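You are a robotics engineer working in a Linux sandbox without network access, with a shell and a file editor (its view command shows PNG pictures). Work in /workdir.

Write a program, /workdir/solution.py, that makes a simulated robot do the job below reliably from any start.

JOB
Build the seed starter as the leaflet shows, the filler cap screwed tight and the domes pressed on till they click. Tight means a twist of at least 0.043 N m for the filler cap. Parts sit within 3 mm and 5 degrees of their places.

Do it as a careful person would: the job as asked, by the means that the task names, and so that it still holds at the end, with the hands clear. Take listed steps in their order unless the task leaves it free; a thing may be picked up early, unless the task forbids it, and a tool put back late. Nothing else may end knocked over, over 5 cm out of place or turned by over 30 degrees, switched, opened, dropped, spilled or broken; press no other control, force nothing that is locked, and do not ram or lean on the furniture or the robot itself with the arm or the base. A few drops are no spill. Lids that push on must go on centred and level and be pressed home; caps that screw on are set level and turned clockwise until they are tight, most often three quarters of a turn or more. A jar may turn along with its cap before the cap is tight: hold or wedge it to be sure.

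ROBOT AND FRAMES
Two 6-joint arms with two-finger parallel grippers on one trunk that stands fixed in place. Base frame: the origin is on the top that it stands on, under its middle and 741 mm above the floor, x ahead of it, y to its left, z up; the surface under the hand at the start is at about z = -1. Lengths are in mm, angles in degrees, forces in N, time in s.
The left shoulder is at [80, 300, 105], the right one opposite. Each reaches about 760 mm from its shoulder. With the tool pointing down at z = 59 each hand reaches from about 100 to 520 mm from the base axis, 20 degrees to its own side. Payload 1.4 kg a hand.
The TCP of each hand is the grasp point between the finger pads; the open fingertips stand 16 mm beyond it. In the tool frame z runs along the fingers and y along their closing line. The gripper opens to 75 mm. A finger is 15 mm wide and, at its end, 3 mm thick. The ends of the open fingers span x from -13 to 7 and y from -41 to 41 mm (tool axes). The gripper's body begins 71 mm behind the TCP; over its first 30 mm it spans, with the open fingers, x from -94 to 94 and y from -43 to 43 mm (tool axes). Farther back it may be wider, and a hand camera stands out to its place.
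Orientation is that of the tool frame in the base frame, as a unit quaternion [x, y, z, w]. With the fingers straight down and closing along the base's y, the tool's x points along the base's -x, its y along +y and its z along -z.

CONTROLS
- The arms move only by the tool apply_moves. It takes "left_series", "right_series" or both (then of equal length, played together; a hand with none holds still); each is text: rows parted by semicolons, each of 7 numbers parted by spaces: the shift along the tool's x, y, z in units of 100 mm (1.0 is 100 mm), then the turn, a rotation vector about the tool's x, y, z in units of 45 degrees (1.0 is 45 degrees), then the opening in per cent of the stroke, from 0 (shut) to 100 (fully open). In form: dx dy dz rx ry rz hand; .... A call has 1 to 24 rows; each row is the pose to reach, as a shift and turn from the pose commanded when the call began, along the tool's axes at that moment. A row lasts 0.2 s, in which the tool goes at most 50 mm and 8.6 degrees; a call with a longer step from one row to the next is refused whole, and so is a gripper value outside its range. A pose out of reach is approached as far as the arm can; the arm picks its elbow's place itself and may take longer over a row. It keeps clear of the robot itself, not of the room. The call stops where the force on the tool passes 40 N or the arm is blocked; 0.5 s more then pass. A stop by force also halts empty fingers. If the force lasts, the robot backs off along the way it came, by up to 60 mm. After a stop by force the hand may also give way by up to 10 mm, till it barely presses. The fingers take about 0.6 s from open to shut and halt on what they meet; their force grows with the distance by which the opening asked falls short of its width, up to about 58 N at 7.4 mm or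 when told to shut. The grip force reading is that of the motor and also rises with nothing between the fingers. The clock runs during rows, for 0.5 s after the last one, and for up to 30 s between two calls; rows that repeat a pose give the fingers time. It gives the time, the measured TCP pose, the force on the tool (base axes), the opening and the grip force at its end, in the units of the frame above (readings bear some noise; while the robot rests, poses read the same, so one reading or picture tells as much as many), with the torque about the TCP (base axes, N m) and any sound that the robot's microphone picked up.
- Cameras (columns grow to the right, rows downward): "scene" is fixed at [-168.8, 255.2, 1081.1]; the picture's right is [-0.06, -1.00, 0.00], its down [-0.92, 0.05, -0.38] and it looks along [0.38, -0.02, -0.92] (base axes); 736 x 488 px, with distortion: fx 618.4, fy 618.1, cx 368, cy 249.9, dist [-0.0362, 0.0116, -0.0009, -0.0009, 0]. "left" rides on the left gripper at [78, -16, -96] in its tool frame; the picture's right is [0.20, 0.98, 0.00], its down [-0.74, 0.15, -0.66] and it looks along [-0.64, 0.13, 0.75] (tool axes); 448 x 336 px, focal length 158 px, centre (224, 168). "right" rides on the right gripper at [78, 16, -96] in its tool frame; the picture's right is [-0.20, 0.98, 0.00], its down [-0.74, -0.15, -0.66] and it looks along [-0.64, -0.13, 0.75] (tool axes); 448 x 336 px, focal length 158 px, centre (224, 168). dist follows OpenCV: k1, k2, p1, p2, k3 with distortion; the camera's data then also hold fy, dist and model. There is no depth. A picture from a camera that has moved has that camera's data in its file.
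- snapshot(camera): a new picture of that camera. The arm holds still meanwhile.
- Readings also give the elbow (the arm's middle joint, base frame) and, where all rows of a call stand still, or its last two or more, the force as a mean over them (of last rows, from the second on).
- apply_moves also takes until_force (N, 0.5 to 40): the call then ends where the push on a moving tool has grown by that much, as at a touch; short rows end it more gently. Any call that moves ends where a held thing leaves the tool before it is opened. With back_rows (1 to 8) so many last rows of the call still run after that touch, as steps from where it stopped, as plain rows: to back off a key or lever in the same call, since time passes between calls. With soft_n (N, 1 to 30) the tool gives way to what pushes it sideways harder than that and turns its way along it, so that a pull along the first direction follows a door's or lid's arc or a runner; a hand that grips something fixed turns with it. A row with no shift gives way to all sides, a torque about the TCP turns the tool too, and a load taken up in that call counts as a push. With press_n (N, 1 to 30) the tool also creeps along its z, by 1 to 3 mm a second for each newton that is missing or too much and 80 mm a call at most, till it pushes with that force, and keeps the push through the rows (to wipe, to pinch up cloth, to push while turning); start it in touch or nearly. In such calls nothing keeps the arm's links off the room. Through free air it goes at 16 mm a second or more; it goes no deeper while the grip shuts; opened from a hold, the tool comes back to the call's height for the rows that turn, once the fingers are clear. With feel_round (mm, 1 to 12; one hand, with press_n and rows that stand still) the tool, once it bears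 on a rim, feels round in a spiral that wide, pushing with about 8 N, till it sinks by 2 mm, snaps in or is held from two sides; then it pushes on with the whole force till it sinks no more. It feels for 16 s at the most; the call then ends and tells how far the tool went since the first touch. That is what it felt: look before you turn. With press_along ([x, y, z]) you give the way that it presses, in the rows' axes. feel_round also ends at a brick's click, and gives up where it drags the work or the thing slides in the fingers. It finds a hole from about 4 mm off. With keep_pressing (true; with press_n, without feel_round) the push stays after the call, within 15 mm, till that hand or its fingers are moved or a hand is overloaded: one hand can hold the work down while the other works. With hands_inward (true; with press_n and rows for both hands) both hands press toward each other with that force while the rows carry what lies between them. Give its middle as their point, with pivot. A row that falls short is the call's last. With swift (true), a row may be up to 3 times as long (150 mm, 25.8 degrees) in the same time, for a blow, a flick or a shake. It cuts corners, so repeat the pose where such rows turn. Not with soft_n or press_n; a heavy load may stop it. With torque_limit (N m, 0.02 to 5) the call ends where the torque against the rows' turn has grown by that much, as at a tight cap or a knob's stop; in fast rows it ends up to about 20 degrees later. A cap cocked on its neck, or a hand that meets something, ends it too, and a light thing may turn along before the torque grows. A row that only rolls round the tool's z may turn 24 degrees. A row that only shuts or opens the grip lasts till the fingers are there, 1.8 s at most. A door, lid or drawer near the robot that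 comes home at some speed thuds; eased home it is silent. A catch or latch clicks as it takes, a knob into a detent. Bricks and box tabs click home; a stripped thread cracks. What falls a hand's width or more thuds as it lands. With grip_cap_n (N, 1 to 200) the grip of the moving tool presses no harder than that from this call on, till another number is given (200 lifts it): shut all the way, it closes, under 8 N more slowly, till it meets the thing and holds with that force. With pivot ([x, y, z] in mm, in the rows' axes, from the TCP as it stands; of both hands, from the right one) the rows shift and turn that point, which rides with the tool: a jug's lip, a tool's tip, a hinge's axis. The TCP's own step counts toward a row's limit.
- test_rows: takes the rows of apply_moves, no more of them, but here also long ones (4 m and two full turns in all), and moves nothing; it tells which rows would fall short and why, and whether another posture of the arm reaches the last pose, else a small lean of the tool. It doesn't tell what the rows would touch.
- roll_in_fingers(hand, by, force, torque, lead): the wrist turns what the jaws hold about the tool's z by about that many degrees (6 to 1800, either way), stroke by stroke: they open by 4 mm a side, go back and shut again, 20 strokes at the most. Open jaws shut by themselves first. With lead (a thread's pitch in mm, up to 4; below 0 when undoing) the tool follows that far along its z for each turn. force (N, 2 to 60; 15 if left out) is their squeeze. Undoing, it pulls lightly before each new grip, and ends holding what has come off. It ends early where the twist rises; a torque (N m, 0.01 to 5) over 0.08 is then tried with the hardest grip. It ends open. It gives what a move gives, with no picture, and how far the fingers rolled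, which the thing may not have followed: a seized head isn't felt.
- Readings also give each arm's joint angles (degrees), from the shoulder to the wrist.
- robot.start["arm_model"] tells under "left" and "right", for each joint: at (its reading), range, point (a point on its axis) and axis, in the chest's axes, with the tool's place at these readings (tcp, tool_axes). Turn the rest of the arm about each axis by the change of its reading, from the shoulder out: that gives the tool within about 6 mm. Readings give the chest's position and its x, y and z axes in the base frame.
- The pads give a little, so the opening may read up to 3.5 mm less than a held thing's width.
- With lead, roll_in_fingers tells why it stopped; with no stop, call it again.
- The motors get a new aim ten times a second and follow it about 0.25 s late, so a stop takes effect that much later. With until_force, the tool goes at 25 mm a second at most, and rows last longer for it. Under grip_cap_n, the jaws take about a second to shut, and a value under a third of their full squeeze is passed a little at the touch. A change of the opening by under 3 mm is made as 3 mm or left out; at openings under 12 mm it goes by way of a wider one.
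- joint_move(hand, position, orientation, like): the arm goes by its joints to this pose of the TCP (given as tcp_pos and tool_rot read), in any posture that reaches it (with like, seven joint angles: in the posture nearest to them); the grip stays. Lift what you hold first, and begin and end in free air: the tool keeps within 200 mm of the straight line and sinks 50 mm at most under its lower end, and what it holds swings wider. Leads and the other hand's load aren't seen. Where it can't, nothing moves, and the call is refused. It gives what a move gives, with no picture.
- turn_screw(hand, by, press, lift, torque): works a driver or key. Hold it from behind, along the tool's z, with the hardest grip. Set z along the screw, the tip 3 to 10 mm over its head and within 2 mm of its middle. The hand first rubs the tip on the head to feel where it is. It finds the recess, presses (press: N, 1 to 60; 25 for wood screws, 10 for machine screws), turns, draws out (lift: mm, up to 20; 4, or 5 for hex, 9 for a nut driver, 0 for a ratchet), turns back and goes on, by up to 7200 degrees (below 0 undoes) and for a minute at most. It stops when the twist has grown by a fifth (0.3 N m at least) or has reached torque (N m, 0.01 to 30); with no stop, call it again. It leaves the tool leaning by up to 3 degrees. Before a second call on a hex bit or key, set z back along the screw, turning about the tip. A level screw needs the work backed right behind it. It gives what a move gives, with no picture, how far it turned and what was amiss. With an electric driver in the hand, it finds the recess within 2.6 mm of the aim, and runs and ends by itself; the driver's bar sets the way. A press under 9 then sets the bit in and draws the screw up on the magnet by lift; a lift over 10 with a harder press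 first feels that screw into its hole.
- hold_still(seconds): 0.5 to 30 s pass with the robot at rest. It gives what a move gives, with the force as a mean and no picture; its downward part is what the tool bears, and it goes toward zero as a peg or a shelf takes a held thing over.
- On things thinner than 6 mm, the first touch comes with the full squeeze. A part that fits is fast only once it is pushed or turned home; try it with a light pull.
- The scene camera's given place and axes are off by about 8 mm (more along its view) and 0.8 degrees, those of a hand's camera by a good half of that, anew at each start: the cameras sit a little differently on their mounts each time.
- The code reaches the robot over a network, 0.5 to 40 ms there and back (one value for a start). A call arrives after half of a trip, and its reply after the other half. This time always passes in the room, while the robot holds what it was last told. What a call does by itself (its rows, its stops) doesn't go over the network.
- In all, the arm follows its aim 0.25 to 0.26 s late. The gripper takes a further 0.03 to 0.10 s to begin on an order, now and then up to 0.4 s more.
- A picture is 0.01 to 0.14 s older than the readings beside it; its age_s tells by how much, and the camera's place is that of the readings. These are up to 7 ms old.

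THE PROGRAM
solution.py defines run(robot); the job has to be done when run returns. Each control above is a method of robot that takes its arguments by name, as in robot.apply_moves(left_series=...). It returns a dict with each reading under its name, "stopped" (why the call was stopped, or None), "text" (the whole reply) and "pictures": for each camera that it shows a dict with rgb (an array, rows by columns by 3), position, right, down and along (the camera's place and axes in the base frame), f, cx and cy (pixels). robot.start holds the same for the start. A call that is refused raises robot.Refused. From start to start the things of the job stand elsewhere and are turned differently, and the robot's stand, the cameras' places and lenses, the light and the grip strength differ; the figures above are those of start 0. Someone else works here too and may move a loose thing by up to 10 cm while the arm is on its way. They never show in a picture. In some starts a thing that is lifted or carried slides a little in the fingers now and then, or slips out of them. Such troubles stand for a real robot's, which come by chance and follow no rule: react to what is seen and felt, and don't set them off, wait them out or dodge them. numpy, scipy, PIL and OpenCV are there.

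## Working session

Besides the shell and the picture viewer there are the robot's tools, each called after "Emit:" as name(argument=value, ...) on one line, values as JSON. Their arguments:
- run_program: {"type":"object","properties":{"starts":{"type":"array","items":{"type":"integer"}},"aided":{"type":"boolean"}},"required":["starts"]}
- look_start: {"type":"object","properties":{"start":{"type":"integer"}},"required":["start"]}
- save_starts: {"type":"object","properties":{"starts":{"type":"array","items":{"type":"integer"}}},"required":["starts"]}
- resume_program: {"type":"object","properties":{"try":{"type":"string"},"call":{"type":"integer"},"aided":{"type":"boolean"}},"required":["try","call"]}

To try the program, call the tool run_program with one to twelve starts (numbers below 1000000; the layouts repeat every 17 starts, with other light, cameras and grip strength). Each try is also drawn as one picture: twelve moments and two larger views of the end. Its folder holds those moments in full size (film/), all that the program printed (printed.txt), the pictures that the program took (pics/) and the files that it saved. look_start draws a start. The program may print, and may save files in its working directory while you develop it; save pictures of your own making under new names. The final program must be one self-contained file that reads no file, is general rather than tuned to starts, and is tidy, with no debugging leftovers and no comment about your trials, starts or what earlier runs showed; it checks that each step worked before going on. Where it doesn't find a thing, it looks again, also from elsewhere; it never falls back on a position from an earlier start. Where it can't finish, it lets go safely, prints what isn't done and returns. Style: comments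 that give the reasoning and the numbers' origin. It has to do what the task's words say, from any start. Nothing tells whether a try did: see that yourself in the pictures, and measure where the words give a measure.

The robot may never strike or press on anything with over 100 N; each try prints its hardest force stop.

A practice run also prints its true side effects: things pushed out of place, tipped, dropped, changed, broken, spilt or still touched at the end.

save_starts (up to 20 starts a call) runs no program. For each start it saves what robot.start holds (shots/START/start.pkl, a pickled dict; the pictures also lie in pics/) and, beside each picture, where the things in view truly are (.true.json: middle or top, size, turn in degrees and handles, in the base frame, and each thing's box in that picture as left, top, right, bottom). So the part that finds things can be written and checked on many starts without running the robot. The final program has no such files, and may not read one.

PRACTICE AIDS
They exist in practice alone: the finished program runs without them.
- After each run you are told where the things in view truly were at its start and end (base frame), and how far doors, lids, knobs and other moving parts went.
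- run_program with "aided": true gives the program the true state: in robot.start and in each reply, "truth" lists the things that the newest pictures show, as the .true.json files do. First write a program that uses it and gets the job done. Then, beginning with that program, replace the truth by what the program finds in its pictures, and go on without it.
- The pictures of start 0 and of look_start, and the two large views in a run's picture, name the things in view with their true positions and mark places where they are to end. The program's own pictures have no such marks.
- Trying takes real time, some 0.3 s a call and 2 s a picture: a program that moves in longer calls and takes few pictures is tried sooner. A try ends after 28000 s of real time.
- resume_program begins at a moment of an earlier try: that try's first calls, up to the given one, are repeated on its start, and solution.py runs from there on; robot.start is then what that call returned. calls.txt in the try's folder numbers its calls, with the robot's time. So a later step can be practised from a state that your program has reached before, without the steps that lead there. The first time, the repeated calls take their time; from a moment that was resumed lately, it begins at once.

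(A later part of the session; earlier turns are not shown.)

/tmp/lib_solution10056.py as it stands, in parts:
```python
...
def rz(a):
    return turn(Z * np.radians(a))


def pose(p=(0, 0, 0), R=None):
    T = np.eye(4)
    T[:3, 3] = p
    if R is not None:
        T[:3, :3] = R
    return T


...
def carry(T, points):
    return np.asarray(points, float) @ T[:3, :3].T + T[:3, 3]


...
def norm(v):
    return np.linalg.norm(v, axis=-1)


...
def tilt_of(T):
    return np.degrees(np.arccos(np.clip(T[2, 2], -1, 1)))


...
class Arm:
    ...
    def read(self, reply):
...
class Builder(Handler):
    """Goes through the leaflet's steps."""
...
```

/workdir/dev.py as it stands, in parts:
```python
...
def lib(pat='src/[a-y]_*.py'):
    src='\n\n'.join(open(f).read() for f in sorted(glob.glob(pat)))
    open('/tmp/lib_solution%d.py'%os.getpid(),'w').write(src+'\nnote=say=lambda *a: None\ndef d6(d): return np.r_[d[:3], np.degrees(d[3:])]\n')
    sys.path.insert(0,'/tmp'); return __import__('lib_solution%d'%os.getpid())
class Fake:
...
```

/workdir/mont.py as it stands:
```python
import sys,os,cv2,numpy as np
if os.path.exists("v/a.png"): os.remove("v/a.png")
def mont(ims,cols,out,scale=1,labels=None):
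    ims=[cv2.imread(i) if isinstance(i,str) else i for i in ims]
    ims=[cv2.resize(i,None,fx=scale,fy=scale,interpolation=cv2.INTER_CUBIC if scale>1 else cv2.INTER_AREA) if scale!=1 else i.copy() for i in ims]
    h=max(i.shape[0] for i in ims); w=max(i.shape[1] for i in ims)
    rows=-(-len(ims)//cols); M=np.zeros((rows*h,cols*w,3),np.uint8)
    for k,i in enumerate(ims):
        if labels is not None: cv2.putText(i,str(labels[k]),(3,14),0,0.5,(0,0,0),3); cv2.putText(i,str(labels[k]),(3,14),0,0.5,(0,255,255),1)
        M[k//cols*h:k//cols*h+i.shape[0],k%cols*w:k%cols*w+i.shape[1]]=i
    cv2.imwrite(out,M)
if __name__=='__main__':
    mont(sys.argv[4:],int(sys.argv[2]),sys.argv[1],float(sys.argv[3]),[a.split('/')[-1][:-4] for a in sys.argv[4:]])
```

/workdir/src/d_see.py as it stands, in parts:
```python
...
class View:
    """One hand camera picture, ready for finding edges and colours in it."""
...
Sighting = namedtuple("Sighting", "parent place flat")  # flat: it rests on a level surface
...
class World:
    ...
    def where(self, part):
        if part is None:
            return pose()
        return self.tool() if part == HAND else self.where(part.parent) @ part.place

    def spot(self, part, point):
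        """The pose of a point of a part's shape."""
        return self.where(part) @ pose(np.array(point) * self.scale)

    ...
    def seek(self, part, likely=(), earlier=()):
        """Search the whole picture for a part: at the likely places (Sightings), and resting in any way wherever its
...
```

```bash
cd /workdir && cat src/c_arm.py; sed -n 1,110p src/a_geom.py; cat rp.py dev.py rs2.py
```

```text
# ---------------------------------------------------------------- the arm

class Trouble(Exception):
    """A step did not go as planned; the caller looks again and tries anew."""


class Slipped(Trouble):
    """The held part has left the fingers."""


JOINTS = [0, 1, 3, 4, 5, 6]  # the third of the seven readings is a fixed joint
STIFFNESS = np.radians([80, 80, 80, 10, 10, 10])  # N m per degree, from pressing on the table
ROW_MM, ROW_DEGREES = 48.0, 8.3  # just under what one row may do


class Arm:
    """The left arm as its motors see it: kinematics, aims, readings and friction.

    A joint is a soft spring with dry friction. It stays put until its aim is
    a degree or so ahead and then trails it by about that much. This lag is
    learnt on the way and added to the aims.
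    """

    def __init__(self, robot):
        self.robot = robot
        model = robot.start["arm_model"]["left"]
        chest = np.array(robot.start["chest position"])
        self.zero = np.array(model["at"])[JOINTS]
        self.limits = np.array(model["range"])[JOINTS]
        self.limits[1, 0] = -39  # leant much farther back, the arm meets the robot's trunk
        self.points = np.array(model["point"])[JOINTS] + chest
        self.axes = unit(np.array(model["axis"])[JOINTS])
        self.home = pose(model["tcp"] + chest, Rotation.from_matrix(np.array(model["tool_axes"]).T).as_matrix())
        self.lags = np.zeros((6, 2))  # per joint: bias, and friction beyond the usual
        self.lag_doubt = np.tile(np.diag([0.2, 0.3]) ** 2, (6, 1, 1))
        self.opening = STROKE
        self.least_gap = -np.inf  # while something is held: under this the fingers have lost it
        self.sounds = ""
        self.read(robot.start)
        self.aim = self.q.copy()
        self.aim_known = False

    def frames(self, q):
        """The tool's pose, and a point and the axis of each joint."""
        R, t = np.eye(3), np.zeros(3)
        points, axes = np.empty((6, 3)), np.empty((6, 3))
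        for i, angle in enumerate(np.radians(q - self.zero)):
            points[i], axes[i] = R @ self.points[i] + t, R @ self.axes[i]
            R = R @ turn(self.axes[i] * angle)
            t = points[i] - R @ self.points[i]
        return pose(t, R) @ self.home, points, axes

    def tool(self, q):
        return self.frames(q)[0]

    def jacobian(self, q, point=(0, 0, 0)):
        """Shift and turn of a point of the tool for one degree of each joint."""
        T, points, axes = self.frames(q)
        return np.radians(np.vstack([np.cross(axes, carry(T, point) - points).T, axes.T]))

    def solve(self, T, seed=None):
        """Joint angles for a tool pose, elbow up; None if there are none."""
        if seed is None:
            bearing = np.degrees(np.arctan2(*(T[:2, 3] - self.points[0, :2])[::-1]))
            heading = np.degrees(np.arctan2(-T[0, 1], T[1, 1]))
            seed = [-bearing, 10, 100, 55, 90, wrap(heading - bearing)]
        q = np.array(seed, float)
        weights = np.array([1, 1, 1, 200, 200, 200.0])
        for _ in range(40):
            miss = offset(T, self.tool(q)) * weights
            if norm(miss) < 0.005:
                return q
            J = self.jacobian(q) * weights[:, None]
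            step = np.linalg.solve(J.T @ J + 1e-3 * np.eye(6), J.T @ miss)
            q += step * min(1, 25 / np.abs(step).max())
        return None

    def room(self, q):
        """Degrees to the nearest joint limit."""
        return -np.inf if q is None else min((q - self.limits[:, 0]).min(), (self.limits[:, 1] - q).min())

    def gravity(self, q):
        """Torque of the arm's weight on each joint, from rough link masses."""
        T, P, axes = self.frames(q)
        masses = np.array([0, 1.4, 1.0, 0.45, 0.4, 0.8])
        centres = np.array([P[0], (P[1] + P[2]) / 2, (P[2] + P[3]) / 2, (P[3] + P[4]) / 2, P[5],
                            carry(T, (-30, -2, -100))])
        moments = np.cumsum((masses[:, None] * centres)[::-1], 0)[::-1] - np.cumsum(masses[::-1])[::-1, None] * P
        return 9.81e-3 * (np.cross(moments, -Z) * axes).sum(1)

    def lag(self, q, way):
        """How far the aims must lead for the joints to slide the given ways (-1 to 1)."""
        usual = np.array([0.5, 0.3 + 0.14 * abs(self.gravity(q)[1]), 1.15, 1.3, 1.2, 0.9])
        return self.lags[:, 0] + way * (usual + self.lags[:, 1])

    def learn_lag(self, before, way):
        """Kalman update of the lags from a free move whose joints last slid the given ways."""
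        surprise = self.aim - self.q - self.lag(self.q, way)
        self.lag_doubt += np.diag([0.03, 0.02]) ** 2 * (1 + np.abs(self.q - before).max() / 3)
        for j in np.flatnonzero((way != 0) & (np.abs(surprise) < 0.9)):
            h = np.array([1, way[j]])
            gain = self.lag_doubt[j] @ h / (h @ self.lag_doubt[j] @ h + 0.18 ** 2)
            self.lags[j] += gain * surprise[j]
            self.lag_doubt[j] -= np.outer(gain, h @ self.lag_doubt[j])

    def read(self, reply):
        angles = np.array(reply["left_joint angles"])[JOINTS]
        T = pose(reply["left_tcp_pos"], Rotation.from_quat(reply["left_tool_rot"]).as_matrix())
        # Angles and pose are rounded separately, so together they tell a little more.
        weights = np.array([0.2, 0.2, 0.2, 40, 40, 40])
        J = self.jacobian(angles) * weights[:, None]
        self.q = angles + np.linalg.solve(J.T @ J + np.eye(6), J.T @ (offset(T, self.tool(angles)) * weights))
        self.gap = reply["left_finger_gap"]
        self.force = np.array(reply["left_force"])
        self.moment = np.array(reply["left_moment"])
        self.reply = reply
        self.sounds += str(reply.get("heard") or "")

    def retake(self, q):
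        """Rows count from the commanded pose, which a stop changes. Only joint_move sets it outright."""
        T = self.tool(q)
        try:
            self.read(self.robot.joint_move(hand="left", position=T[:3, 3].tolist(), like=np.insert(q, 2, 0).tolist(),
                                            orientation=Rotation.from_matrix(T[:3, :3]).as_quat().tolist()))
        except self.robot.Refused:
            self.aim = self.q.copy()
            return
        self.aim = q.copy()
        self.aim_known = not self.reply["stopped"]

    def series(self, aims):
        back = inv(self.tool(self.aim))
        rows = [(*(T[:3, 3] / 100), *(np.degrees(rotvec(T)) / 45), 100 * self.opening / STROKE)
                for T in (back @ self.tool(q) for q in aims)]
        return "; ".join(" ".join(f"{v:.6f}" for v in row) for row in rows)

    def send(self, aims, **options):
        """Run through the aims, one a row, with more rows put in where a step is too long."""
        rows = [self.aim]
        for q in np.clip(aims, self.limits[:, 0] + 0.3, self.limits[:, 1] - 0.3):
            last = rows[-1]
            d = offset(self.tool(q), self.tool(last))
            n = int(max(norm(d[:3]) / ROW_MM, np.degrees(norm(d[3:])) / ROW_DEGREES)) + 1
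            rows += [last + (q - last) * (i + 1) / n for i in range(n)]
        for first in range(1, len(rows), 24):
            some = rows[first:first + 24]
            try:
                reply = self.robot.apply_moves(left_series=self.series(some), **options)
            except self.robot.Refused as refusal:
                raise Trouble(f"the move was refused: {refusal}") from refusal
            self.read(reply)
            self.aim = some[-1]
            why = reply["stopped"] or next((key for key in reply if "out of reach" in key), None)
            if why:
                self.aim, self.aim_known = self.q.copy(), False
            if self.gap < self.least_gap or "left the tool" in str(why):
                raise Slipped("it has slipped from the fingers")
            if why:
                raise Trouble(f"the move was cut short: {why}")


"""Builds the seed starter in the leaflet's order: pump, deck, filler cap, baskets, pellets, domes, mast, lamp head.

The fits leave under a millimetre of play, while the arm's readings are off by
several millimetres and degrees. So the left arm works by its hand camera: the
kit's shapes and the fingers are matched with every picture, and one estimate
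keeps the parts' poses and the arm's errors in the same axes (World). The soft
joints are steered one by one, with their friction allowed for (Arm, Mover).
Each step is checked by depth, twist or click and by a last look; if it has
failed, the part is sought and taken anew from where it lies (Handler, Builder).
"""

from collections import namedtuple
from itertools import product
from operator import itemgetter

import cv2
import numpy as np
from scipy.linalg import block_diag
from scipy.ndimage import gaussian_filter, maximum_filter1d
from scipy.spatial.transform import Rotation

# ---------------------------------------------------------------- poses
# A pose is a 4 x 4 matrix. Lengths are in mm; angles are in degrees wherever
# they are written as numbers, and in radians inside rotation vectors.

X, Y, Z = np.eye(3)
first_item = itemgetter(0)


def turn(w):
    return cv2.Rodrigues(np.asarray(w, float))[0]


def rotvec(R):
    return cv2.Rodrigues(np.ascontiguousarray(R[:3, :3]))[0].ravel()


def rx(a):
    return turn(X * np.radians(a))


def ry(a):
    return turn(Y * np.radians(a))


def rz(a):
    return turn(Z * np.radians(a))


def pose(p=(0, 0, 0), R=None):
    T = np.eye(4)
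    T[:3, 3] = p
    if R is not None:
        T[:3, :3] = R
    return T


def inv(T):
    return pose(-T[:3, :3].T @ T[:3, 3], T[:3, :3].T)


def carry(T, points):
    return np.asarray(points, float) @ T[:3, :3].T + T[:3, 3]


def nudged(T, d):
    """T shifted by d[:3] and turned about its own origin by d[3:], in the outer axes."""
    return pose(T[:3, 3] + d[:3], turn(d[3:]) @ T[:3, :3])


def offset(T, start):
    """The d for which nudged(start, d) is T."""
    return np.r_[T[:3, 3] - start[:3, 3], rotvec(T[:3, :3] @ start[:3, :3].T)]


def raised(T, mm):
    return pose(mm * Z) @ T


def norm(v):
    return np.linalg.norm(v, axis=-1)


def unit(v):
    return v / np.maximum(norm(v), 1e-9)[..., None]


def yaw_of(T):
    return np.degrees(np.arctan2(T[1, 0], T[0, 0]))


def tilt_of(T):
    return np.degrees(np.arccos(np.clip(T[2, 2], -1, 1)))


def wrap(a, period=360):
    return (a + period / 2) % period - period / 2


# ---------------------------------------------------------------- solids

SPACING = 2.5  # mm between the points on an edge: two or three pixels at working distance


class Solid:
    """A profile swept round an upright axis, along circles or along rectangles.

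    A ring is (radius, z) or (half length, half width, z). The rings run with
    the material on their left: out along the bottom, up the outside, in over
    the top and down the inside. Rings listed in mute make no visible edge.
"""replay of the looks of a run from a step's checkpoint on"""
from dev import *
from ov import load
import zlib
S=lib()
def replay(run,step=None):
    start,L=load(run); r=Fake(start); b=S.Builder(r); w,a=b.world,b.arm; first=0
    if step:
        ST=pickle.load(open(f'runs/{run}/state.pkl','rb'))[1]; first,blob=ST[step]; s=pickle.loads(zlib.decompress(blob))
        if L[0]['name']!='joint_move': first-=min(v[0] for v in ST.values())
        vars(a).update(s['arm']); vars(w).update(s['world']); vars(b).update(s['job'])
        for n,(v,parent,pal) in s['parts'].items():
            p=w.parts[n]; vars(p).update(v); p.parent=w.parts.get(parent,parent); vars(p.palette).update(pal)
    n=sum(x['name']=='snapshot' for x in L[:first])
    for x in L[first:]:
        if x['name']!='snapshot': a.read(x['o']); continue
        for e in x['events']:
            if e[0]=='put': w.put(w.parts[e[1]],w.parts.get(e[2],e[2]),e[3],e[4])
            else: w.loosen(w.parts[e[1]],e[2])
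        for k,p in w.parts.items(): p.lost=k in x['lost']
        a.aim=x['aim']; r.next=x['o']; n+=1; w.look(*[w.parts[k] for k in x['watched']],**x['kw'])
        yield n,b,x
"""offline helpers"""
import os,glob,pickle,types,sys,cv2,numpy as np
from mont import mont
np.set_printoptions(precision=2,suppress=True,linewidth=170)
def lib(pat='src/[a-y]_*.py'):
    src='\n\n'.join(open(f).read() for f in sorted(glob.glob(pat)))
    open('/tmp/lib_solution%d.py'%os.getpid(),'w').write(src+'\nnote=say=lambda *a: None\ndef d6(d): return np.r_[d[:3], np.degrees(d[3:])]\n')
    sys.path.insert(0,'/tmp'); return __import__('lib_solution%d'%os.getpid())
class Fake:
    Refused=Exception
    def __init__(s,start): s.start=start; s.next=None
    def snapshot(s,camera): return s.next
def overlay(S,w,scale=2,crop=None):
    v=w.view; im=cv2.resize(v.rgb[:,:,::-1],None,fx=scale,fy=scale,interpolation=cv2.INTER_CUBIC)
    lay=w.layout(); e,o=w.expected_edges(lay); px=v.project(e[:,0])[0]
    parts=list(lay)
    for p,k in zip(px,o):
        c=(255,255,0) if k==len(parts) else (0,0,255) if not parts[k].seen else (255,0,255) if parts[k].in_hand else (0,255,0)
        x,y=np.round((p+.5)*scale-.5).astype(int)
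        if 0<=x<im.shape[1] and 0<=y<im.shape[0]: im[y,x]=c
    im=np.ascontiguousarray(im[::-1,::-1])
    if crop: im=np.ascontiguousarray(im[crop[1]*scale:crop[3]*scale,crop[0]*scale:crop[2]*scale])
    return im
def report(w):
    return ' '.join(f"{n.split()[0][:4]}{n[-1] if n[-1].isdigit() else ''}:{p.shown:.0f}/{p.edge_match:.2f}/{p.colour_match:.2f}" for n,p in w.parts.items() if p.shown>0)
def zoom(S,w,point,half=40,scale=5,draw=True):
    v=w.view; c=np.round(v.project(np.array(point,float))[0]).astype(int)
    pad=cv2.copyMakeBorder(v.rgb[:,:,::-1],400,400,400,400,cv2.BORDER_CONSTANT)
    c=np.clip(c,-100,500)
    im=cv2.resize(pad[400+c[1]-half:400+c[1]+half,400+c[0]-half:400+c[0]+half],None,fx=scale,fy=scale,interpolation=cv2.INTER_CUBIC)
    im=np.clip(255*(im/255.)**0.75,0,255).astype('u1')
    if draw:
        lay=w.layout(); e,o=w.expected_edges(lay); parts=list(lay)
        for p,k in zip((v.project(e[:,0])[0]-c+half+.5)*scale-.5,o):
            col=(255,255,0) if k==len(parts) else (255,0,255) if parts[k].in_hand else (0,255,0)
            if abs(p).max()<3000: cv2.circle(im,tuple(np.round(p).astype(int).tolist()),1,col,-1)
    return np.ascontiguousarray(im[::-1,::-1])
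"""replay whole runs; report big errors against the truth and accepted or refused jumps"""
from rp import *
np.set_printoptions(precision=1)
for run in sys.argv[1:]:
    G=[]; S.note=lambda *a: G.append(a); KN={}; E=[]; out=[]
    for n,b,x in replay(run,"mast"):
        w=b.world; lay=w.layout(); tr=x['o'].get('truth') or []
        KN.update({t['name']:t for t in tr if t['name'].endswith('tank')}); tr=tr+list(KN.values())
        def true(p):
            c=S.carry(lay[p],p.box.mean(0)*w.scale)-w.errors[38]*S.Z
            if p.kind=='deck': c[2]-=3.9
            t=min((t for t in tr if t['name'].endswith({'lamp':'head'}.get(p.kind,p.kind)) and 'centre' in t),key=lambda t:S.norm(t['centre']-c),default=None)
            return c-t['centre'] if t else None
        p=w.parts.get(x['focus']); e=None
        if p in lay and true(p) is not None and true(w.parts["tank"]) is not None:
            e=true(p)-true(w.parts['tank'])
            if S.norm(e)<25: E.append(e)
            if 2.8<S.norm(e)<25: out.append(f'#{n}{p.name[:4]}{e.round().astype(int)}')
        for g in G:
            if g[0]=='realign' and not w.parts[g[1]].in_hand and n>1 and g[4]>max(g[2]+.3,g[3]+.06): out.append(f'#{n}J{g[1][:4]}{g[2]:.2f}>{g[4]:.2f}{g[5][:3].round().astype(int)}')
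        G.clear()
    print(run,np.sqrt((np.array(E)**2).mean(0)).round(2).tolist(),len(out),' '.join(out[:9]).replace('[ ','[').replace('  ',' '),flush=True)
```

```bash
cd /workdir && cat src/z_dev.py; python - <<'P'
import pickle,zlib
s,out=pickle.loads(zlib.decompress(open('eps/035_start63.z','rb').read()))
for e in out:
    print(e['name'],[(l['n'],l['lost']) for l in e['looks']])
    for t in e['looks'][0]['truth']:
        if 'purple' in t['name'] or 'basket' in t['name']: print(t)
P
nproc
```

```text
# ---- development only
import pickle, time, traceback, zlib
np.set_printoptions(precision=1, suppress=True, linewidth=200)
LOG = []
NOTES = []
def note(*a):
    NOTES.append(f"[{len(LOG)}] " + " ".join(f"{x:.2f}" if isinstance(x, float) else str(x) for x in a))
def say(*a):
    note(*a); print(NOTES[-1])
def d6(d): return np.r_[d[:3], np.degrees(d[3:])]
class Recorder:
    def __init__(s, r):
        s.r = r; s.start = r.start; s.Refused = r.Refused
    def __getattr__(s, name):
        def call(**kw):
            o = getattr(s.r, name)(**kw)
            LOG.append(dict(name=name, kw=kw, o=o))
            extra = {k: v for k, v in o.items() if not k.startswith(('left_', 'right_', 'chest', 'left joints', 'right joints')) and k not in ('text', 'truth', 'pictures', 'clock', 'taken') and v is not None}
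            if extra and name != 'test_rows': note('EXTRA', name, extra)
            return o
        return call
_look, _put, _loosen = World.look, World.put, World.loosen
FOCUS, EVENTS, INSIDE, KNOWN = [None], [], [0], {}
def _dev_put(w, part, parent, place, doubt):
    if not INSIDE[0] and LOG: EVENTS.append(('put', part.name, getattr(parent, 'name', parent), place.copy(), doubt))
    _put(w, part, parent, place, doubt)
def _dev_loosen(w, part, doubt):
    if not INSIDE[0] and LOG: EVENTS.append(('loosen', part.name, doubt))
    _loosen(w, part, doubt)
World.put, World.loosen = _dev_put, _dev_loosen
def _dev_look(w, *a, **k):
    aim = w.arm.aim.copy(); lost = [n for n, p in w.parts.items() if p.lost]
    INSIDE[0] = 1; m = _look(w, *a, **k); INSIDE[0] = 0
    LOG[-1].update(events=EVENTS[:], watched=[p.name for p in a], kw=k, focus=FOCUS[0], lost=lost); EVENTS.clear()
    lay = w.layout(); e, o = w.expected_edges(lay); parts = list(lay)
    n = sum(x['name'] == 'snapshot' for x in LOG)
    LOG[-1].update(aim=aim, px=w.view.project(e[:, 0])[0].astype('f4'), camera=w.view.camera, scale=w.scale, tool=w.tool(), hidden=np.packbits(w.view.hidden),
                   state=np.array([0 if not p.seen else 2 if p.in_hand else 1 for p in parts] + [3])[o].astype('u1'), poses={p.name: T for p, T in lay.items()})
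    bad = [f'{p.name}:{p.shown:.0f}/{p.edge_match:.2f}/{p.colour_match:.2f}' for p in parts[1:] if p.shown >= 20 and (not p.seen or p.in_hand)]
    tr = LOG[-1]['o'].get('truth'); more = []
    if tr:
        tr = tr['things'] if isinstance(tr, dict) else tr
        def true(p):
            if p not in lay: return None
            c = carry(lay[p], p.box.mean(0) * w.scale) - w.errors[38] * Z
            if p.kind == 'deck': c[2] -= 3.9
            key = {'lamp': 'head'}.get(p.kind, p.kind)
            t = min((t for t in tr if t['name'].endswith(key) and 'centre' in t), key=lambda t: norm(t['centre'] - c), default=None)
            return t and (c - t['centre'], t)
        KNOWN.update({t['name']: t for t in tr if t['name'].endswith('tank')}); tr = tr + list(KNOWN.values())
        ref = true(w.parts['tank']); p = w.parts.get(FOCUS[0])
        if p in lay and true(p):
            e, t = true(p); more = ['| err', e - (ref[0] if ref else 0), 'true', *[int(v) for v in t['centre']], 'tilt', t['tilt'], 'yaw', int(t['yaw'])]
    note(f'look#{n}', float(m), *bad, *more)
    return m
World.look = _dev_look
_settle = Mover.settle
def _dev_settle(m, goal, point=(0, 0, 0), *a, **k):
    n = len(LOG); f = lambda: d6(offset(goal @ pose(point), m.world.tool() @ pose(point))); d0 = f()
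    ok = _settle(m, goal, point, *a, **k)
    note('settle', ok, len(LOG) - n, d0, '->', f())
    return ok
Mover.settle = _dev_settle
STATES = {}
def _state(b):
    w, a = b.world, b.arm
    return pickle.dumps(dict(
        arm={k: v for k, v in vars(a).items() if k != 'robot'},
        world={k: v for k, v in vars(w).items() if k not in ('arm', 'board', 'parts', 'view')},
        job={k: v for k, v in vars(b).items() if k not in ('arm', 'world', 'memo')},
        parts={n: ({k: v for k, v in vars(p).items() if k not in ('palette', 'solids', 'parent', 'box', 'points')}, getattr(p.parent, 'name', p.parent), {k: v for k, v in vars(p.palette).items() if k in ('own', 'other')}) for n, p in w.parts.items()}))
def _restore(b, blob):
    s = pickle.loads(blob); w = b.world
    vars(b.arm).update(s['arm']); vars(w).update(s['world']); vars(b).update(s['job'])
    for n, (v, parent, pal) in s['parts'].items():
        p = w.parts[n]; vars(p).update(v); p.parent = w.parts.get(parent, parent); vars(p.palette).update(pal)
if 'Builder' in globals():
    _survey, _fit = Builder.survey, Builder.fit
    def _dev_survey(b):
        if RESUME: _restore(b, zlib.decompress(SAVED[1][RESUME[1]][1])); b.skip = True
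        else: _survey(b)
    def _dev_fit(b, name, *a):
        if RESUME and name == RESUME[1]: b.skip = False
        if getattr(b, 'skip', False) or (ONLY and not any(o in name for o in ONLY)): return
        if name not in STATES: STATES[name] = (BASE + len(LOG), zlib.compress(_state(b)))
        FOCUS[0] = name; note('=====', name, 'call', BASE + len(LOG))
        return _fit(b, name, *a)
    Builder.survey, Builder.fit = _dev_survey, _dev_fit
_insert, _follow = Builder.insert, Mover.follow
def _dev_insert(b, part, *a):
    b.drop = DROP.pop(part.name, None)
    if b.drop == 'any': b.drop = abs(b.arm.q[0] * 1000) % 1 * 0.7 + 0.1; say('dropping', part.name, b.drop)
    return _insert(b, part, *a)
def _dev_follow(b, path, *a, **k):
    share, b.drop = getattr(b, 'drop', None), None
    if share is None: return _follow(b, path, *a, **k)
    _follow(b, path[:int(share * len(path)) + 1]); b.open_by(12); b.fingers(0)
    raise Slipped('let fall for practice')
Builder.insert, Mover.follow = _dev_insert, _dev_follow
_do = Builder.do
Builder.do = lambda b, *a: _do(b, *a) or bool(ONLY)
_run = run
def run(robot):
    global SAVED, BASE
    t = time.time(); r = Recorder(robot); BASE = 0
    if RESUME:
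        SAVED = pickle.load(open(f'/workdir/runs/{RESUME[0]}/state.pkl', 'rb')); r.start = SAVED[0]; BASE = SAVED[1][RESUME[1]][0]
    try: _run(r)
    except Exception: say(' | '.join(l.strip().replace('File "solution.py", ', '') for l in traceback.format_exc().split('\n') if l[:4] != '    ' and '_dev' not in l)[-500:])
    finally:
        print(len(LOG), 'calls', sum(x['name'] == 'snapshot' for x in LOG), 'pics', round(time.time() - t), 's', 'cpu', round(time.process_time()))
        if type(robot).__name__ != 'Offline':
            pickle.dump((r.start, LOG), open('log.pkl', 'wb')); open('notes.txt', 'w').write('\n'.join(NOTES) + '\n')
            pickle.dump((r.start, STATES), open('state.pkl', 'wb'))
purple basket [(54, True), (55, True), (56, True), (57, False), (58, False), (59, False)]
{'name': 'yellow pod basket', 'centre': [340.0, 516.0, 70.0], 'size': [47.0, 47.0, 52.0], 'yaw': -146.0, 'tilt': 0, 'foot_top_z': [44.0, 96.0]}
{'name': 'purple pod basket', 'centre': [260.0, 233.0, 48.0], 'size': [47.0, 47.0, 52.0], 'yaw': -63.0, 'tilt': 27, 'foot_top_z': [14.0, 82.0]}
{'name': 'orange pod basket', 'centre': [216.0, 124.0, 34.0], 'size': [47.0, 47.0, 52.0], 'yaw': -87.0, 'tilt': 0, 'foot_top_z': [8.0, 60.0]}
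purple basket [(104, True), (105, True), (106, True), (107, True), (108, True), (109, False), (110, False), (111, False)]
{'name': 'yellow pod basket', 'centre': [340.0, 516.0, 70.0], 'size': [47.0, 47.0, 52.0], 'yaw': -146.0, 'tilt': 0, 'foot_top_z': [44.0, 96.0]}
{'name': 'purple pod basket', 'centre': [189.0, 590.0, 25.0], 'size': [47.0, 47.0, 52.0], 'yaw': -17.0, 'tilt': 73, 'foot_top_z': [-9.0, 60.0]}
2
```

```bash
cd /workdir && cat > ev.py <<'P'
"""evaluate seek on the stored episodes: single against accumulated views"""
from dev import *
import zlib,time
S=lib(); np.set_printoptions(precision=1)
def restore(w,l):
    w.errors=l['errors'].copy(); a=w.arm; a.q,a.aim,a.gap=l['q'],l['aim'],l['gap']
    for n,(par,place,lost,own,other) in l['parts'].items():
        p=w.parts[n]; p.parent=w.parts.get(par,par); p.place=place.copy(); p.lost=lost; p.palette.own=own.astype(float); p.palette.other=other.astype(float)
    v=w.view=S.View(l['pic']); v.camera,v.hidden=l['camera'],l['hidden']
def likely(w,part):
    L=[S.Sighting(part.parent,part.place,False)]
    L+=[S.Sighting(w.board,S.pose(np.array(spot[:3])*w.scale,S.rz(spot[3])),True) for _,kind,_,spot in S.PACKING if kind==part.kind]
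    L+=[S.Sighting(w.parts[parent],S.pose(np.array(seat)*w.scale),False) for name,parent,seat in S.STEPS if w.parts[name].kind==part.kind]
    return L
def err(w,part,s,l,known):
    if s is None: return 'None'
    T=w.where(s.parent)@s.place; tr=l['truth']
    def true(p,T):
        c=S.carry(T,p.box.mean(0)*w.scale)-w.errors[38]*S.Z
        if p.kind=='deck': c[2]-=3.9
        cand=[t for t in known.values() if t['name'].endswith({'lamp':'head'}.get(p.kind,p.kind)) and 'centre' in t]
        t=min(cand,key=lambda t:S.norm(t['centre']-c),default=None)
        return t and (c-t['centre'],t)
    ref=true(w.parts['tank'],w.where(w.parts['tank'])); r=true(part,T)
    if not r: return '?'
    e=r[0]-(ref[0] if ref else 0)
    return f"e{S.norm(e):5.1f} tilt {S.tilt_of(T):3.0f}/{r[1]['tilt']:3d} {'F' if s.flat else 'n'} {w.last_score[0]:.2f} {np.round(w.last_score[1],2).tolist()}"
if __name__=='__main__':
  for f in sys.argv[1:]:
    start,out=pickle.loads(zlib.decompress(open(f,'rb').read())); b=S.Builder(Fake(start)); w=b.world
    for e in out:
        part=w.parts[e['name']]; views=[]; latest=[]; lat1=[]; L=None
        known={}
        for l in e['looks'][::-1]:
            if l['lost']: known.update({t['name']:t for t in l['truth'] if t['name'] not in known})
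        print('==',f,e['name'])
        for l in e['looks']:
            restore(w,l)
            if part.parent==S.HAND: break
            if L is None: L=likely(w,part); keep=part.parent,part.place
            part.parent,part.place=keep; part.lost=True
            s1=w.seek(part,L+lat1); a=err(w,part,s1,l,known); lat1=[s1] if s1 else lat1
            t=time.time(); s=w.seek(part,L+latest,views[-2:]) if views else s1; 
            print(l['n'],'L' if l['lost'] else ' ',a,' | ',err(w,part,s,l,known) if views else '',f'{time.time()-t:.0f}s',flush=True)
            views=views+[w.view] if s else []; latest=[s] if s else latest
P
ls eps/*.z | xargs -P 2 -n 1 sh -c 'OMP_NUM_THREADS=1 python ev.py $0 > /tmp/ev_$(basename $0).txt 2>&1'; cat /tmp/ev_*.txt
```

```text
Still running in the background as job /tmp/bash_jobs.1000/80fe23715bd5 (pid 10232).
```

```bash
cd /workdir && cat /tmp/ev_*.txt
```

```text
== eps/023_start32.z deck
18 L e  0.5 tilt   0/  0 F 1.46 [1.46]  |   0s
19 L e  0.7 tilt   0/  0 F 1.40 [1.4]  |  e  0.6 tilt   0/  0 F 1.42 [1.45, 1.39] 7s
20   e  0.9 tilt   0/  0 F 1.31 [1.31]  |  e  0.9 tilt   0/  0 F 1.37 [1.45, 1.39, 1.31] 9s
21   e  1.1 tilt   0/  0 F 1.28 [1.28]  |  e  0.8 tilt   0/  0 F 1.32 [1.38, 1.31, 1.28] 10s
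== eps/024_start34.z pump
11 L None  |   0s
12 L None  |   0s
13 L e 13.0 tilt   0/ 19 F 0.55 [0.55]  |   0s
14 L e 14.7 tilt  18/ 19 n 0.58 [0.73]  |  e  1.2 tilt  17/ 19 n 0.56 [0.64, 0.63] 5s
15 L e 10.7 tilt   0/ 19 F 0.61 [0.61]  |  e  1.2 tilt  19/ 19 n 0.59 [0.66, 0.6, 0.65] 7s
16 L None  |  None 4s
17 L None  |   0s
18 L None  |   0s
19 L None  |   0s
20 L e 11.6 tilt   0/ 19 F 0.59 [0.59]  |   0s
21 L None  |  None 5s
22 L None  |   0s
23 L e 29.1 tilt  15/ 19 n 0.59 [0.74]  |   0s
24 L e 19.7 tilt  20/ 19 n 0.56 [0.71]  |  e  4.0 tilt  13/ 19 n 0.57 [0.61, 0.6] 5s
25 L e 11.2 tilt   0/ 19 F 0.61 [0.61]  |  e  0.5 tilt  20/ 19 n 0.55 [0.59, 0.57, 0.63] 7s
26 L None  |  e  1.2 tilt  18/ 19 n 0.57 [0.59, 0.64, 0.62] 6s
27   e  2.6 tilt  21/ 19 n 0.57 [0.77]  |  e  1.0 tilt  19/ 19 n 0.61 [0.65, 0.6, 0.69] 6s
28   e  4.0 tilt  21/ 19 n 0.58 [0.78]  |  e  2.1 tilt  19/ 19 n 0.63 [0.6, 0.7, 0.74] 5s
== eps/024_start34.z deck
38 L e  3.6 tilt  52/ 52 n 0.93 [1.13]  |   0s
39 L e  3.3 tilt  50/ 52 n 0.94 [1.14]  |  e  3.5 tilt  51/ 52 n 1.03 [1.13, 1.13] 6s
40   e  4.0 tilt  52/ 52 n 0.87 [1.05]  |  e  3.7 tilt  51/ 52 n 1.03 [1.12, 1.12, 1.07] 9s
41   e  3.5 tilt  52/ 52 n 0.90 [1.1]  |  e  3.7 tilt  51/ 52 n 1.02 [1.12, 1.07, 1.08] 9s
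42   e  3.7 tilt  52/ 52 n 0.93 [1.13]  |  e  3.9 tilt  52/ 52 n 1.03 [1.04, 1.09, 1.12] 9s
== eps/024_start35.z pump
11 L e  0.8 tilt   0/  0 F 1.02 [1.02]  |   0s
12 L e  0.5 tilt   0/  0 F 1.06 [1.06]  |  e  0.7 tilt   0/  0 F 1.03 [1.02, 1.05] 4s
13   e  0.9 tilt   0/  0 F 1.07 [1.07]  |  e  0.6 tilt   0/  0 F 1.04 [1.02, 1.04, 1.06] 7s
14   e  0.9 tilt   0/  0 F 1.06 [1.06]  |  e  0.7 tilt   0/  0 F 1.05 [1.03, 1.07, 1.05] 7s
== eps/024_start35.z deck
24 L e 66.9 tilt  27/  0 n 0.66 [0.85]  |   0s
25 L e  1.1 tilt   1/  0 n 1.26 [1.41]  |  e  5.3 tilt   7/  0 n 0.97 [0.97, 1.16] 5s
26   e  1.0 tilt   1/  0 n 1.19 [1.34]  |  e  0.7 tilt   1/  0 n 1.29 [1.31, 1.4, 1.33] 7s
27   e  1.1 tilt   1/  0 n 1.13 [1.28]  |  e  1.0 tilt   1/  0 n 1.28 [1.4, 1.33, 1.28] 7s
== eps/024_start35.z yellow basket
37 L None  |   0s
38 L None  |   0s
39 L None  |   0s
40 L e  1.0 tilt  72/ 73 F 0.90 [0.95]  |   0s
== eps/025_start41.z deck
18 L e  1.6 tilt   0/  0 F 1.37 [1.36]  |   0s
19 L e  1.8 tilt   0/  0 F 1.34 [1.34]  |  e  1.5 tilt   0/  0 F 1.35 [1.36, 1.33] 7s
20   e  2.2 tilt   0/  0 F 1.18 [1.18]  |  e  1.8 tilt   0/  0 F 1.27 [1.33, 1.33, 1.17] 10s
21   e  1.9 tilt   0/  0 F 1.14 [1.14]  |  e  2.0 tilt   0/  0 F 1.20 [1.32, 1.18, 1.13] 10s
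== eps/027_start43.z dome 1
86 L e129.5 tilt   0/  0 F 1.54 [1.54]  |   0s
87 L e129.6 tilt   0/  0 F 1.42 [1.42]  |  e129.5 tilt   0/  0 F 1.48 [1.54, 1.4] 1s
88   None  |  None 2s
89   e128.9 tilt   0/  0 F 1.13 [1.13]  |   0s
90   e129.2 tilt   0/  0 F 1.43 [1.43]  |  e129.4 tilt   3/  0 n 1.37 [1.14, 1.55] 1s
== eps/027_start46.z orange basket
58 L e  3.0 tilt   0/  0 F 1.20 [1.2]  |   0s
59 L e  2.7 tilt   0/  0 F 1.20 [1.2]  |  e  2.9 tilt   0/  0 F 1.19 [1.19, 1.19] 4s
60   None  |  None 2s
61   None  |   0s
62   e  3.0 tilt   0/  0 F 1.17 [1.17]  |   0s
== eps/027_start52.z purple basket
46 L e 12.9 tilt   0/  0 F 1.22 [1.22]  |   0s
47 L e 13.0 tilt   0/  0 F 1.22 [1.22]  |  e 13.2 tilt   0/  0 F 1.22 [1.22, 1.21] 5s
48   None  |  None 2s
49   e 36.9 tilt  72/  0 F 0.77 [0.81]  |   0s
50   e 13.0 tilt   0/  0 F 1.20 [1.2]  |  e 12.7 tilt   0/  0 F 1.12 [0.57, 1.2] 4s
== eps/029_start52.z mast
4 L e170.0 tilt  65/  0 n 0.66 [0.86]  |   0s
5 L e176.6 tilt  73/  0 n 0.76 [0.95]  |  e176.2 tilt  73/  0 n 0.89 [0.0, 0.99] 7s
6   e 99.4 tilt  90/  0 F 0.65 [0.7]  |  e  1.0 tilt   0/  0 F 0.61 [0.66, 0.6, 0.54] 7s
7   e 15.1 tilt   0/  0 F 0.88 [0.98]  |  e  1.3 tilt   0/  0 F 0.62 [0.6, 0.54, 0.7] 8s
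8   e  3.5 tilt   0/  0 F 0.81 [0.81]  |  e  1.3 tilt   0/  0 F 0.71 [0.52, 0.71, 0.79] 8s
== eps/029_start52.z lamp
22 L e  0.8 tilt   0/  0 F 1.10 [1.1]  |   0s
23 L e  0.7 tilt   0/  0 F 1.11 [1.11]  |  e  0.6 tilt   0/  0 F 1.09 [1.08, 1.09] 6s
24   e  0.9 tilt   0/  0 F 0.96 [0.96]  |  e  0.8 tilt   0/  0 F 1.04 [1.06, 1.1, 0.89] 7s
25   e  2.0 tilt   0/  0 F 0.94 [0.94]  |  e  0.9 tilt   0/  0 F 1.00 [1.11, 0.92, 0.89] 6s
26   e  0.5 tilt   0/  0 F 1.06 [1.03]  |  e  0.7 tilt   0/  0 F 0.98 [0.91, 0.87, 1.02] 8s
== eps/030_start52.z mast
4 L e 42.4 tilt  81/ 90 n 1.02 [1.22]  |   0s
5 L e  2.0 tilt  90/ 90 F 1.25 [1.3]  |  e  4.7 tilt  87/ 90 n 1.23 [1.12, 1.47] 6s
6 L e  1.6 tilt  90/ 90 F 1.29 [1.33]  |  e  2.0 tilt  90/ 90 F 1.20 [1.0, 1.28, 1.29] 8s
7 L e  2.5 tilt  90/ 90 F 1.25 [1.3]  |  e  2.4 tilt  91/ 90 n 1.27 [1.33, 1.35, 1.34] 9s
8   e200.0 tilt  44/ 90 n 0.59 [0.79]  |  e  1.9 tilt  90/ 90 n 1.21 [1.38, 1.31, 0.33] 5s
9   e200.5 tilt   0/ 90 F 0.88 [0.87]  |  e  2.6 tilt  89/ 90 n 1.16 [1.47, 0.31, 0.91] 8s
10   e  1.0 tilt  90/ 90 F 1.27 [1.32]  |  e  1.2 tilt  90/ 90 F 1.16 [0.31, 0.92, 1.32] 7s
== eps/030_start52.z tank
14 L e  0.4 tilt   0/  0 F 1.01 [1.01]  |   0s
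15 L e  0.6 tilt   0/  0 F 1.02 [1.02]  |  e  0.3 tilt   0/  0 F 0.95 [0.87, 1.01] 4s
16   None  |  None 2s
== eps/030_start52.z tank
17 L e  0.3 tilt   0/  0 F 1.02 [1.01]  |   0s
18 L e  0.2 tilt   0/  0 F 1.03 [1.0]  |  e  0.4 tilt   0/  0 F 0.97 [0.9, 1.0] 4s
19   None  |  None 3s
== eps/030_start52.z tank
20 L e  0.7 tilt   0/  0 F 1.02 [1.02]  |   0s
21 L e  0.3 tilt   0/  0 F 1.04 [1.03]  |  e  0.3 tilt   0/  0 F 0.97 [0.91, 1.03] 3s
22   None  |  None 2s
== eps/030_start52.z tank
23 L e  0.5 tilt   0/  0 F 1.01 [0.99]  |   0s
24 L e  0.2 tilt   0/  0 F 1.03 [1.03]  |  e  0.3 tilt   0/  0 F 0.97 [0.89, 1.02] 4s
25   None  |  None 2s
== eps/030_start52.z tank
26 L e  1.4 tilt   0/  0 F 0.96 [0.95]  |   0s
== eps/031_start52.z mast
4 L e 20.6 tilt  90/ 90 F 1.03 [1.08]  |   0s
5 L e  1.3 tilt  90/ 90 F 1.32 [1.37]  |  e  1.4 tilt  90/ 90 F 1.17 [1.01, 1.35] 5s
6 L e  1.8 tilt  90/ 90 F 1.27 [1.33]  |  e  2.2 tilt  90/ 90 n 1.23 [1.09, 1.33, 1.49] 8s
7   e  7.1 tilt  90/ 90 F 0.66 [0.71]  |  e  1.7 tilt  89/ 90 n 1.31 [1.45, 1.51, 0.61] 6s
8   e177.2 tilt  64/ 90 n 0.97 [1.17]  |  e  2.0 tilt  90/ 90 n 1.21 [1.43, 0.63, 1.03] 8s
9   e  1.1 tilt  90/ 90 F 1.28 [1.33]  |  e  1.1 tilt  90/ 90 F 1.18 [0.66, 0.95, 1.32] 7s
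== eps/031_start52.z lamp
26 L e  1.9 tilt   0/  0 F 0.99 [0.99]  |   0s
27 L e  1.1 tilt   0/  0 F 1.19 [1.19]  |  e  1.1 tilt   0/  0 F 1.08 [0.97, 1.19] 6s
28   e  2.8 tilt   0/  0 F 0.90 [0.9]  |  e  1.3 tilt   0/  0 F 1.02 [0.97, 1.19, 0.87] 6s
29   e  4.3 tilt   0/  0 F 0.92 [0.92]  |  e  1.2 tilt   0/  0 F 1.03 [1.19, 0.87, 0.89] 6s
== eps/031_start52.z lamp
30 L e  1.7 tilt   0/  0 F 0.98 [0.98]  |   0s
31 L e  1.1 tilt   0/  0 F 1.17 [1.18]  |  e  1.1 tilt   0/  0 F 1.07 [0.97, 1.17] 6s
32   e  2.2 tilt   0/  0 F 0.93 [0.93]  |  e  1.2 tilt   0/  0 F 1.03 [0.97, 1.17, 0.91] 6s
33   e  3.8 tilt   0/  0 F 0.91 [0.91]  |  e  1.2 tilt   0/  0 F 1.03 [1.18, 0.91, 0.87] 6s
== eps/031_start52.z lamp
34 L e  1.8 tilt   0/  0 F 0.98 [0.98]  |   0s
35 L e  1.0 tilt   0/  0 F 1.18 [1.18]  |  e  1.2 tilt   0/  0 F 1.07 [0.95, 1.18] 5s
36   e  1.7 tilt   0/  0 F 0.92 [0.92]  |  e  1.1 tilt   0/  0 F 1.03 [0.95, 1.18, 0.91] 5s
37   e  4.7 tilt   0/  0 F 0.92 [0.92]  |  e  0.9 tilt   0/  0 F 1.04 [1.18, 0.91, 0.89] 6s
== eps/031_start52.z lamp
38 L e  1.8 tilt   0/  0 F 0.99 [0.99]  |   0s
39 L e  0.9 tilt   0/  0 F 1.18 [1.18]  |  e  1.3 tilt   0/  0 F 1.07 [0.98, 1.17] 6s
40   e  1.9 tilt   0/  0 F 0.91 [0.9]  |  e  1.2 tilt   0/  0 F 1.02 [0.97, 1.17, 0.9] 6s
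41   e  3.3 tilt   0/  0 F 0.90 [0.9]  |  e  1.0 tilt   0/  0 F 1.02 [1.18, 0.9, 0.84] 6s
== eps/031_start52.z lamp
42 L e  1.3 tilt   0/  0 F 0.99 [0.99]  |   0s
43 L e  1.0 tilt   0/  0 F 1.19 [1.19]  |  e  1.1 tilt   0/  0 F 1.08 [0.96, 1.19] 6s
44   e  2.3 tilt   0/  0 F 0.92 [0.92]  |  e  1.0 tilt   0/  0 F 1.03 [0.96, 1.19, 0.92] 5s
45   e  3.6 tilt   0/  0 F 0.90 [0.9]  |  e  1.1 tilt   0/  0 F 1.04 [1.18, 0.91, 0.87] 6s
== eps/032_start52.z mast
4 L e 88.4 tilt  90/ 37 F 0.57 [0.62]  |   0s
5 L e163.0 tilt  90/ 37 F 0.60 [0.65]  |  None 5s
6 L e 59.5 tilt  30/ 37 n 1.04 [1.25]  |   0s
7 L e130.2 tilt  78/ 37 n 0.76 [0.96]  |  e133.4 tilt  76/ 37 n 0.85 [1.0, 0.89] 5s
8   None  |  e  6.9 tilt  36/ 37 n 0.68 [0.92, 0.64, 0.65] 7s
9   e127.7 tilt  90/ 37 F 0.64 [0.69]  |  e132.3 tilt  73/ 37 n 0.90 [0.77, 0.0, 1.04] 8s
== eps/032_start52.z mast
10 L e 98.9 tilt  63/ 37 n 0.70 [0.93]  |   0s
11 L e226.0 tilt  90/ 37 F 0.55 [0.6]  |  e 99.0 tilt  63/ 37 n 0.81 [0.91, 0.0] 4s
12   None  |  e  2.2 tilt  37/ 37 n 0.68 [0.87, 0.71, 0.64] 7s
13   e156.6 tilt  90/ 37 F 0.63 [0.68]  |  e172.8 tilt  60/ 37 n 0.89 [0.0, 0.0, 0.95] 8s
== eps/032_start52.z mast
14 L e242.8 tilt  99/ 37 n 0.63 [0.83]  |   0s
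15 L e162.6 tilt  90/ 37 F 0.59 [0.65]  |  e249.1 tilt  96/ 37 n 0.70 [0.84, 0.74] 5s
16 L e162.0 tilt  69/ 37 n 0.66 [0.86]  |  e246.7 tilt  95/ 37 n 0.73 [0.83, 0.75, 0.77] 6s
17 L e 62.4 tilt  34/ 37 n 0.99 [1.2]  |  e247.8 tilt  95/ 37 n 0.65 [0.76, 0.77, 0.58] 8s
18 L e 16.5 tilt  37/ 37 n 0.61 [0.81]  |  e126.0 tilt  69/ 37 n 0.76 [0.66, 0.93, 0.87] 8s
19 L None  |  e  1.7 tilt  37/ 37 n 0.69 [0.83, 0.68, 0.61] 9s
20 L e 23.9 tilt  36/ 37 n 0.70 [0.91]  |  e  7.7 tilt  36/ 37 n 0.67 [0.71, 0.63, 0.8] 8s
21 L e261.1 tilt  88/ 37 n 0.66 [0.86]  |  e263.5 tilt  92/ 37 n 0.78 [0.92, 0.83, 0.79] 8s
22   e105.6 tilt  90/ 37 F 0.55 [0.6]  |  e266.5 tilt  90/ 37 n 0.76 [0.89, 0.87, 0.45] 7s
23   e166.3 tilt   0/ 37 F 0.73 [0.73]  |  e  7.2 tilt  36/ 37 n 0.67 [0.67, 0.64, 0.87] 8s
== eps/032_start52.z mast
24 L e124.1 tilt  71/ 37 n 0.85 [1.05]  |   0s
25 L e 10.8 tilt  38/ 37 n 0.77 [0.97]  |  e  2.7 tilt  37/ 37 n 0.74 [0.87, 0.81] 5s
26 L e 15.2 tilt  36/ 37 n 0.65 [0.85]  |  e  1.7 tilt  37/ 37 n 0.74 [0.86, 0.82, 0.72] 5s
27 L e262.5 tilt  90/ 37 n 0.67 [0.85]  |  e259.5 tilt  93/ 37 n 0.73 [0.36, 0.89, 0.86] 7s
28 L e262.2 tilt  90/ 37 n 0.61 [0.81]  |  e260.2 tilt  93/ 37 n 0.75 [0.89, 0.83, 0.77] 5s
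29 L e 67.9 tilt  38/ 37 n 0.95 [1.15]  |  e260.4 tilt  92/ 37 n 0.73 [0.87, 0.8, 0.62] 8s
30   None  |  e  4.9 tilt  36/ 37 n 0.65 [0.05, 0.85, 0.7] 7s
31   e 12.0 tilt  36/ 37 n 0.73 [0.93]  |  e167.1 tilt  72/ 37 n 0.95 [0.0, 0.0, 1.0] 9s
== eps/032_start52.z mast
32 L e 99.6 tilt  54/ 37 n 0.71 [0.91]  |   0s
33 L e 10.8 tilt  34/ 37 n 0.71 [0.91]  |  e  0.8 tilt  37/ 37 n 0.76 [0.86, 0.87] 5s
34 L e 12.4 tilt  36/ 37 n 0.68 [0.88]  |  e  1.4 tilt  37/ 37 n 0.76 [0.86, 0.86, 0.75] 8s
35 L e219.2 tilt 102/ 37 n 0.60 [0.8]  |  e  0.8 tilt  37/ 37 n 0.70 [0.88, 0.76, 0.58] 9s
36 L e216.7 tilt 105/ 37 n 0.56 [0.76]  |  e  4.7 tilt  37/ 37 n 0.56 [0.78, 0.62, 0.1] 6s
37 L e 46.6 tilt  75/ 37 n 0.74 [0.94]  |  e  2.0 tilt  37/ 37 n 0.63 [0.57, 0.15, 0.86] 8s
== eps/033_start52.z mast
4 L e 87.1 tilt  90/ 59 F 0.66 [0.72]  |   0s
5 L e 88.0 tilt  90/ 59 F 0.62 [0.68]  |  e 86.9 tilt  90/ 59 F 0.67 [0.7, 0.67] 5s
6 L e 67.7 tilt  90/ 59 F 0.80 [0.86]  |  None 7s
7 L e268.0 tilt  90/ 59 F 0.73 [0.77]  |   0s
8 L e 94.1 tilt  85/ 59 n 0.76 [0.96]  |  e 70.9 tilt  90/ 59 F 0.76 [0.79, 0.78] 4s
9 L e166.2 tilt  90/ 59 F 0.57 [0.64]  |  e268.1 tilt  91/ 59 n 0.65 [0.76, 0.72, 0.64] 7s
10 L e 62.1 tilt  90/ 59 F 0.81 [0.87]  |  e 52.2 tilt  85/ 59 n 0.79 [0.78, 0.0, 0.9] 7s
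11 L e 74.8 tilt  90/ 59 F 1.11 [1.16]  |  e 52.0 tilt  84/ 59 n 0.96 [0.0, 0.79, 1.06] 8s
12 L e 60.7 tilt  70/ 59 n 0.92 [1.11]  |  e 53.1 tilt  85/ 59 n 0.92 [0.85, 1.15, 0.77] 8s
13 L e252.3 tilt  94/ 59 n 0.60 [0.81]  |  e273.4 tilt  90/ 59 F 0.77 [0.35, 0.34, 0.52] 8s
14 L e 57.4 tilt  38/ 59 n 0.65 [0.73]  |  e 42.2 tilt  97/ 59 n 0.71 [0.7, 0.0, 0.81] 7s
15 L e289.9 tilt  90/ 59 n 0.63 [0.75]  |  e110.4 tilt  68/ 59 n 0.64 [0.72, 0.61, 0.87] 7s
16 L e 52.1 tilt  69/ 59 n 0.94 [1.14]  |  e 58.7 tilt  97/ 59 n 0.79 [0.71, 0.0, 1.07] 6s
17 L e 77.1 tilt  90/ 59 F 0.60 [0.65]  |  e294.8 tilt  94/ 59 n 0.67 [0.82, 0.28, 0.79] 9s
18 L e165.7 tilt  90/ 59 F 0.64 [0.69]  |  e 31.2 tilt  62/ 59 n 0.55 [0.88, 0.47, 0.51] 8s
```

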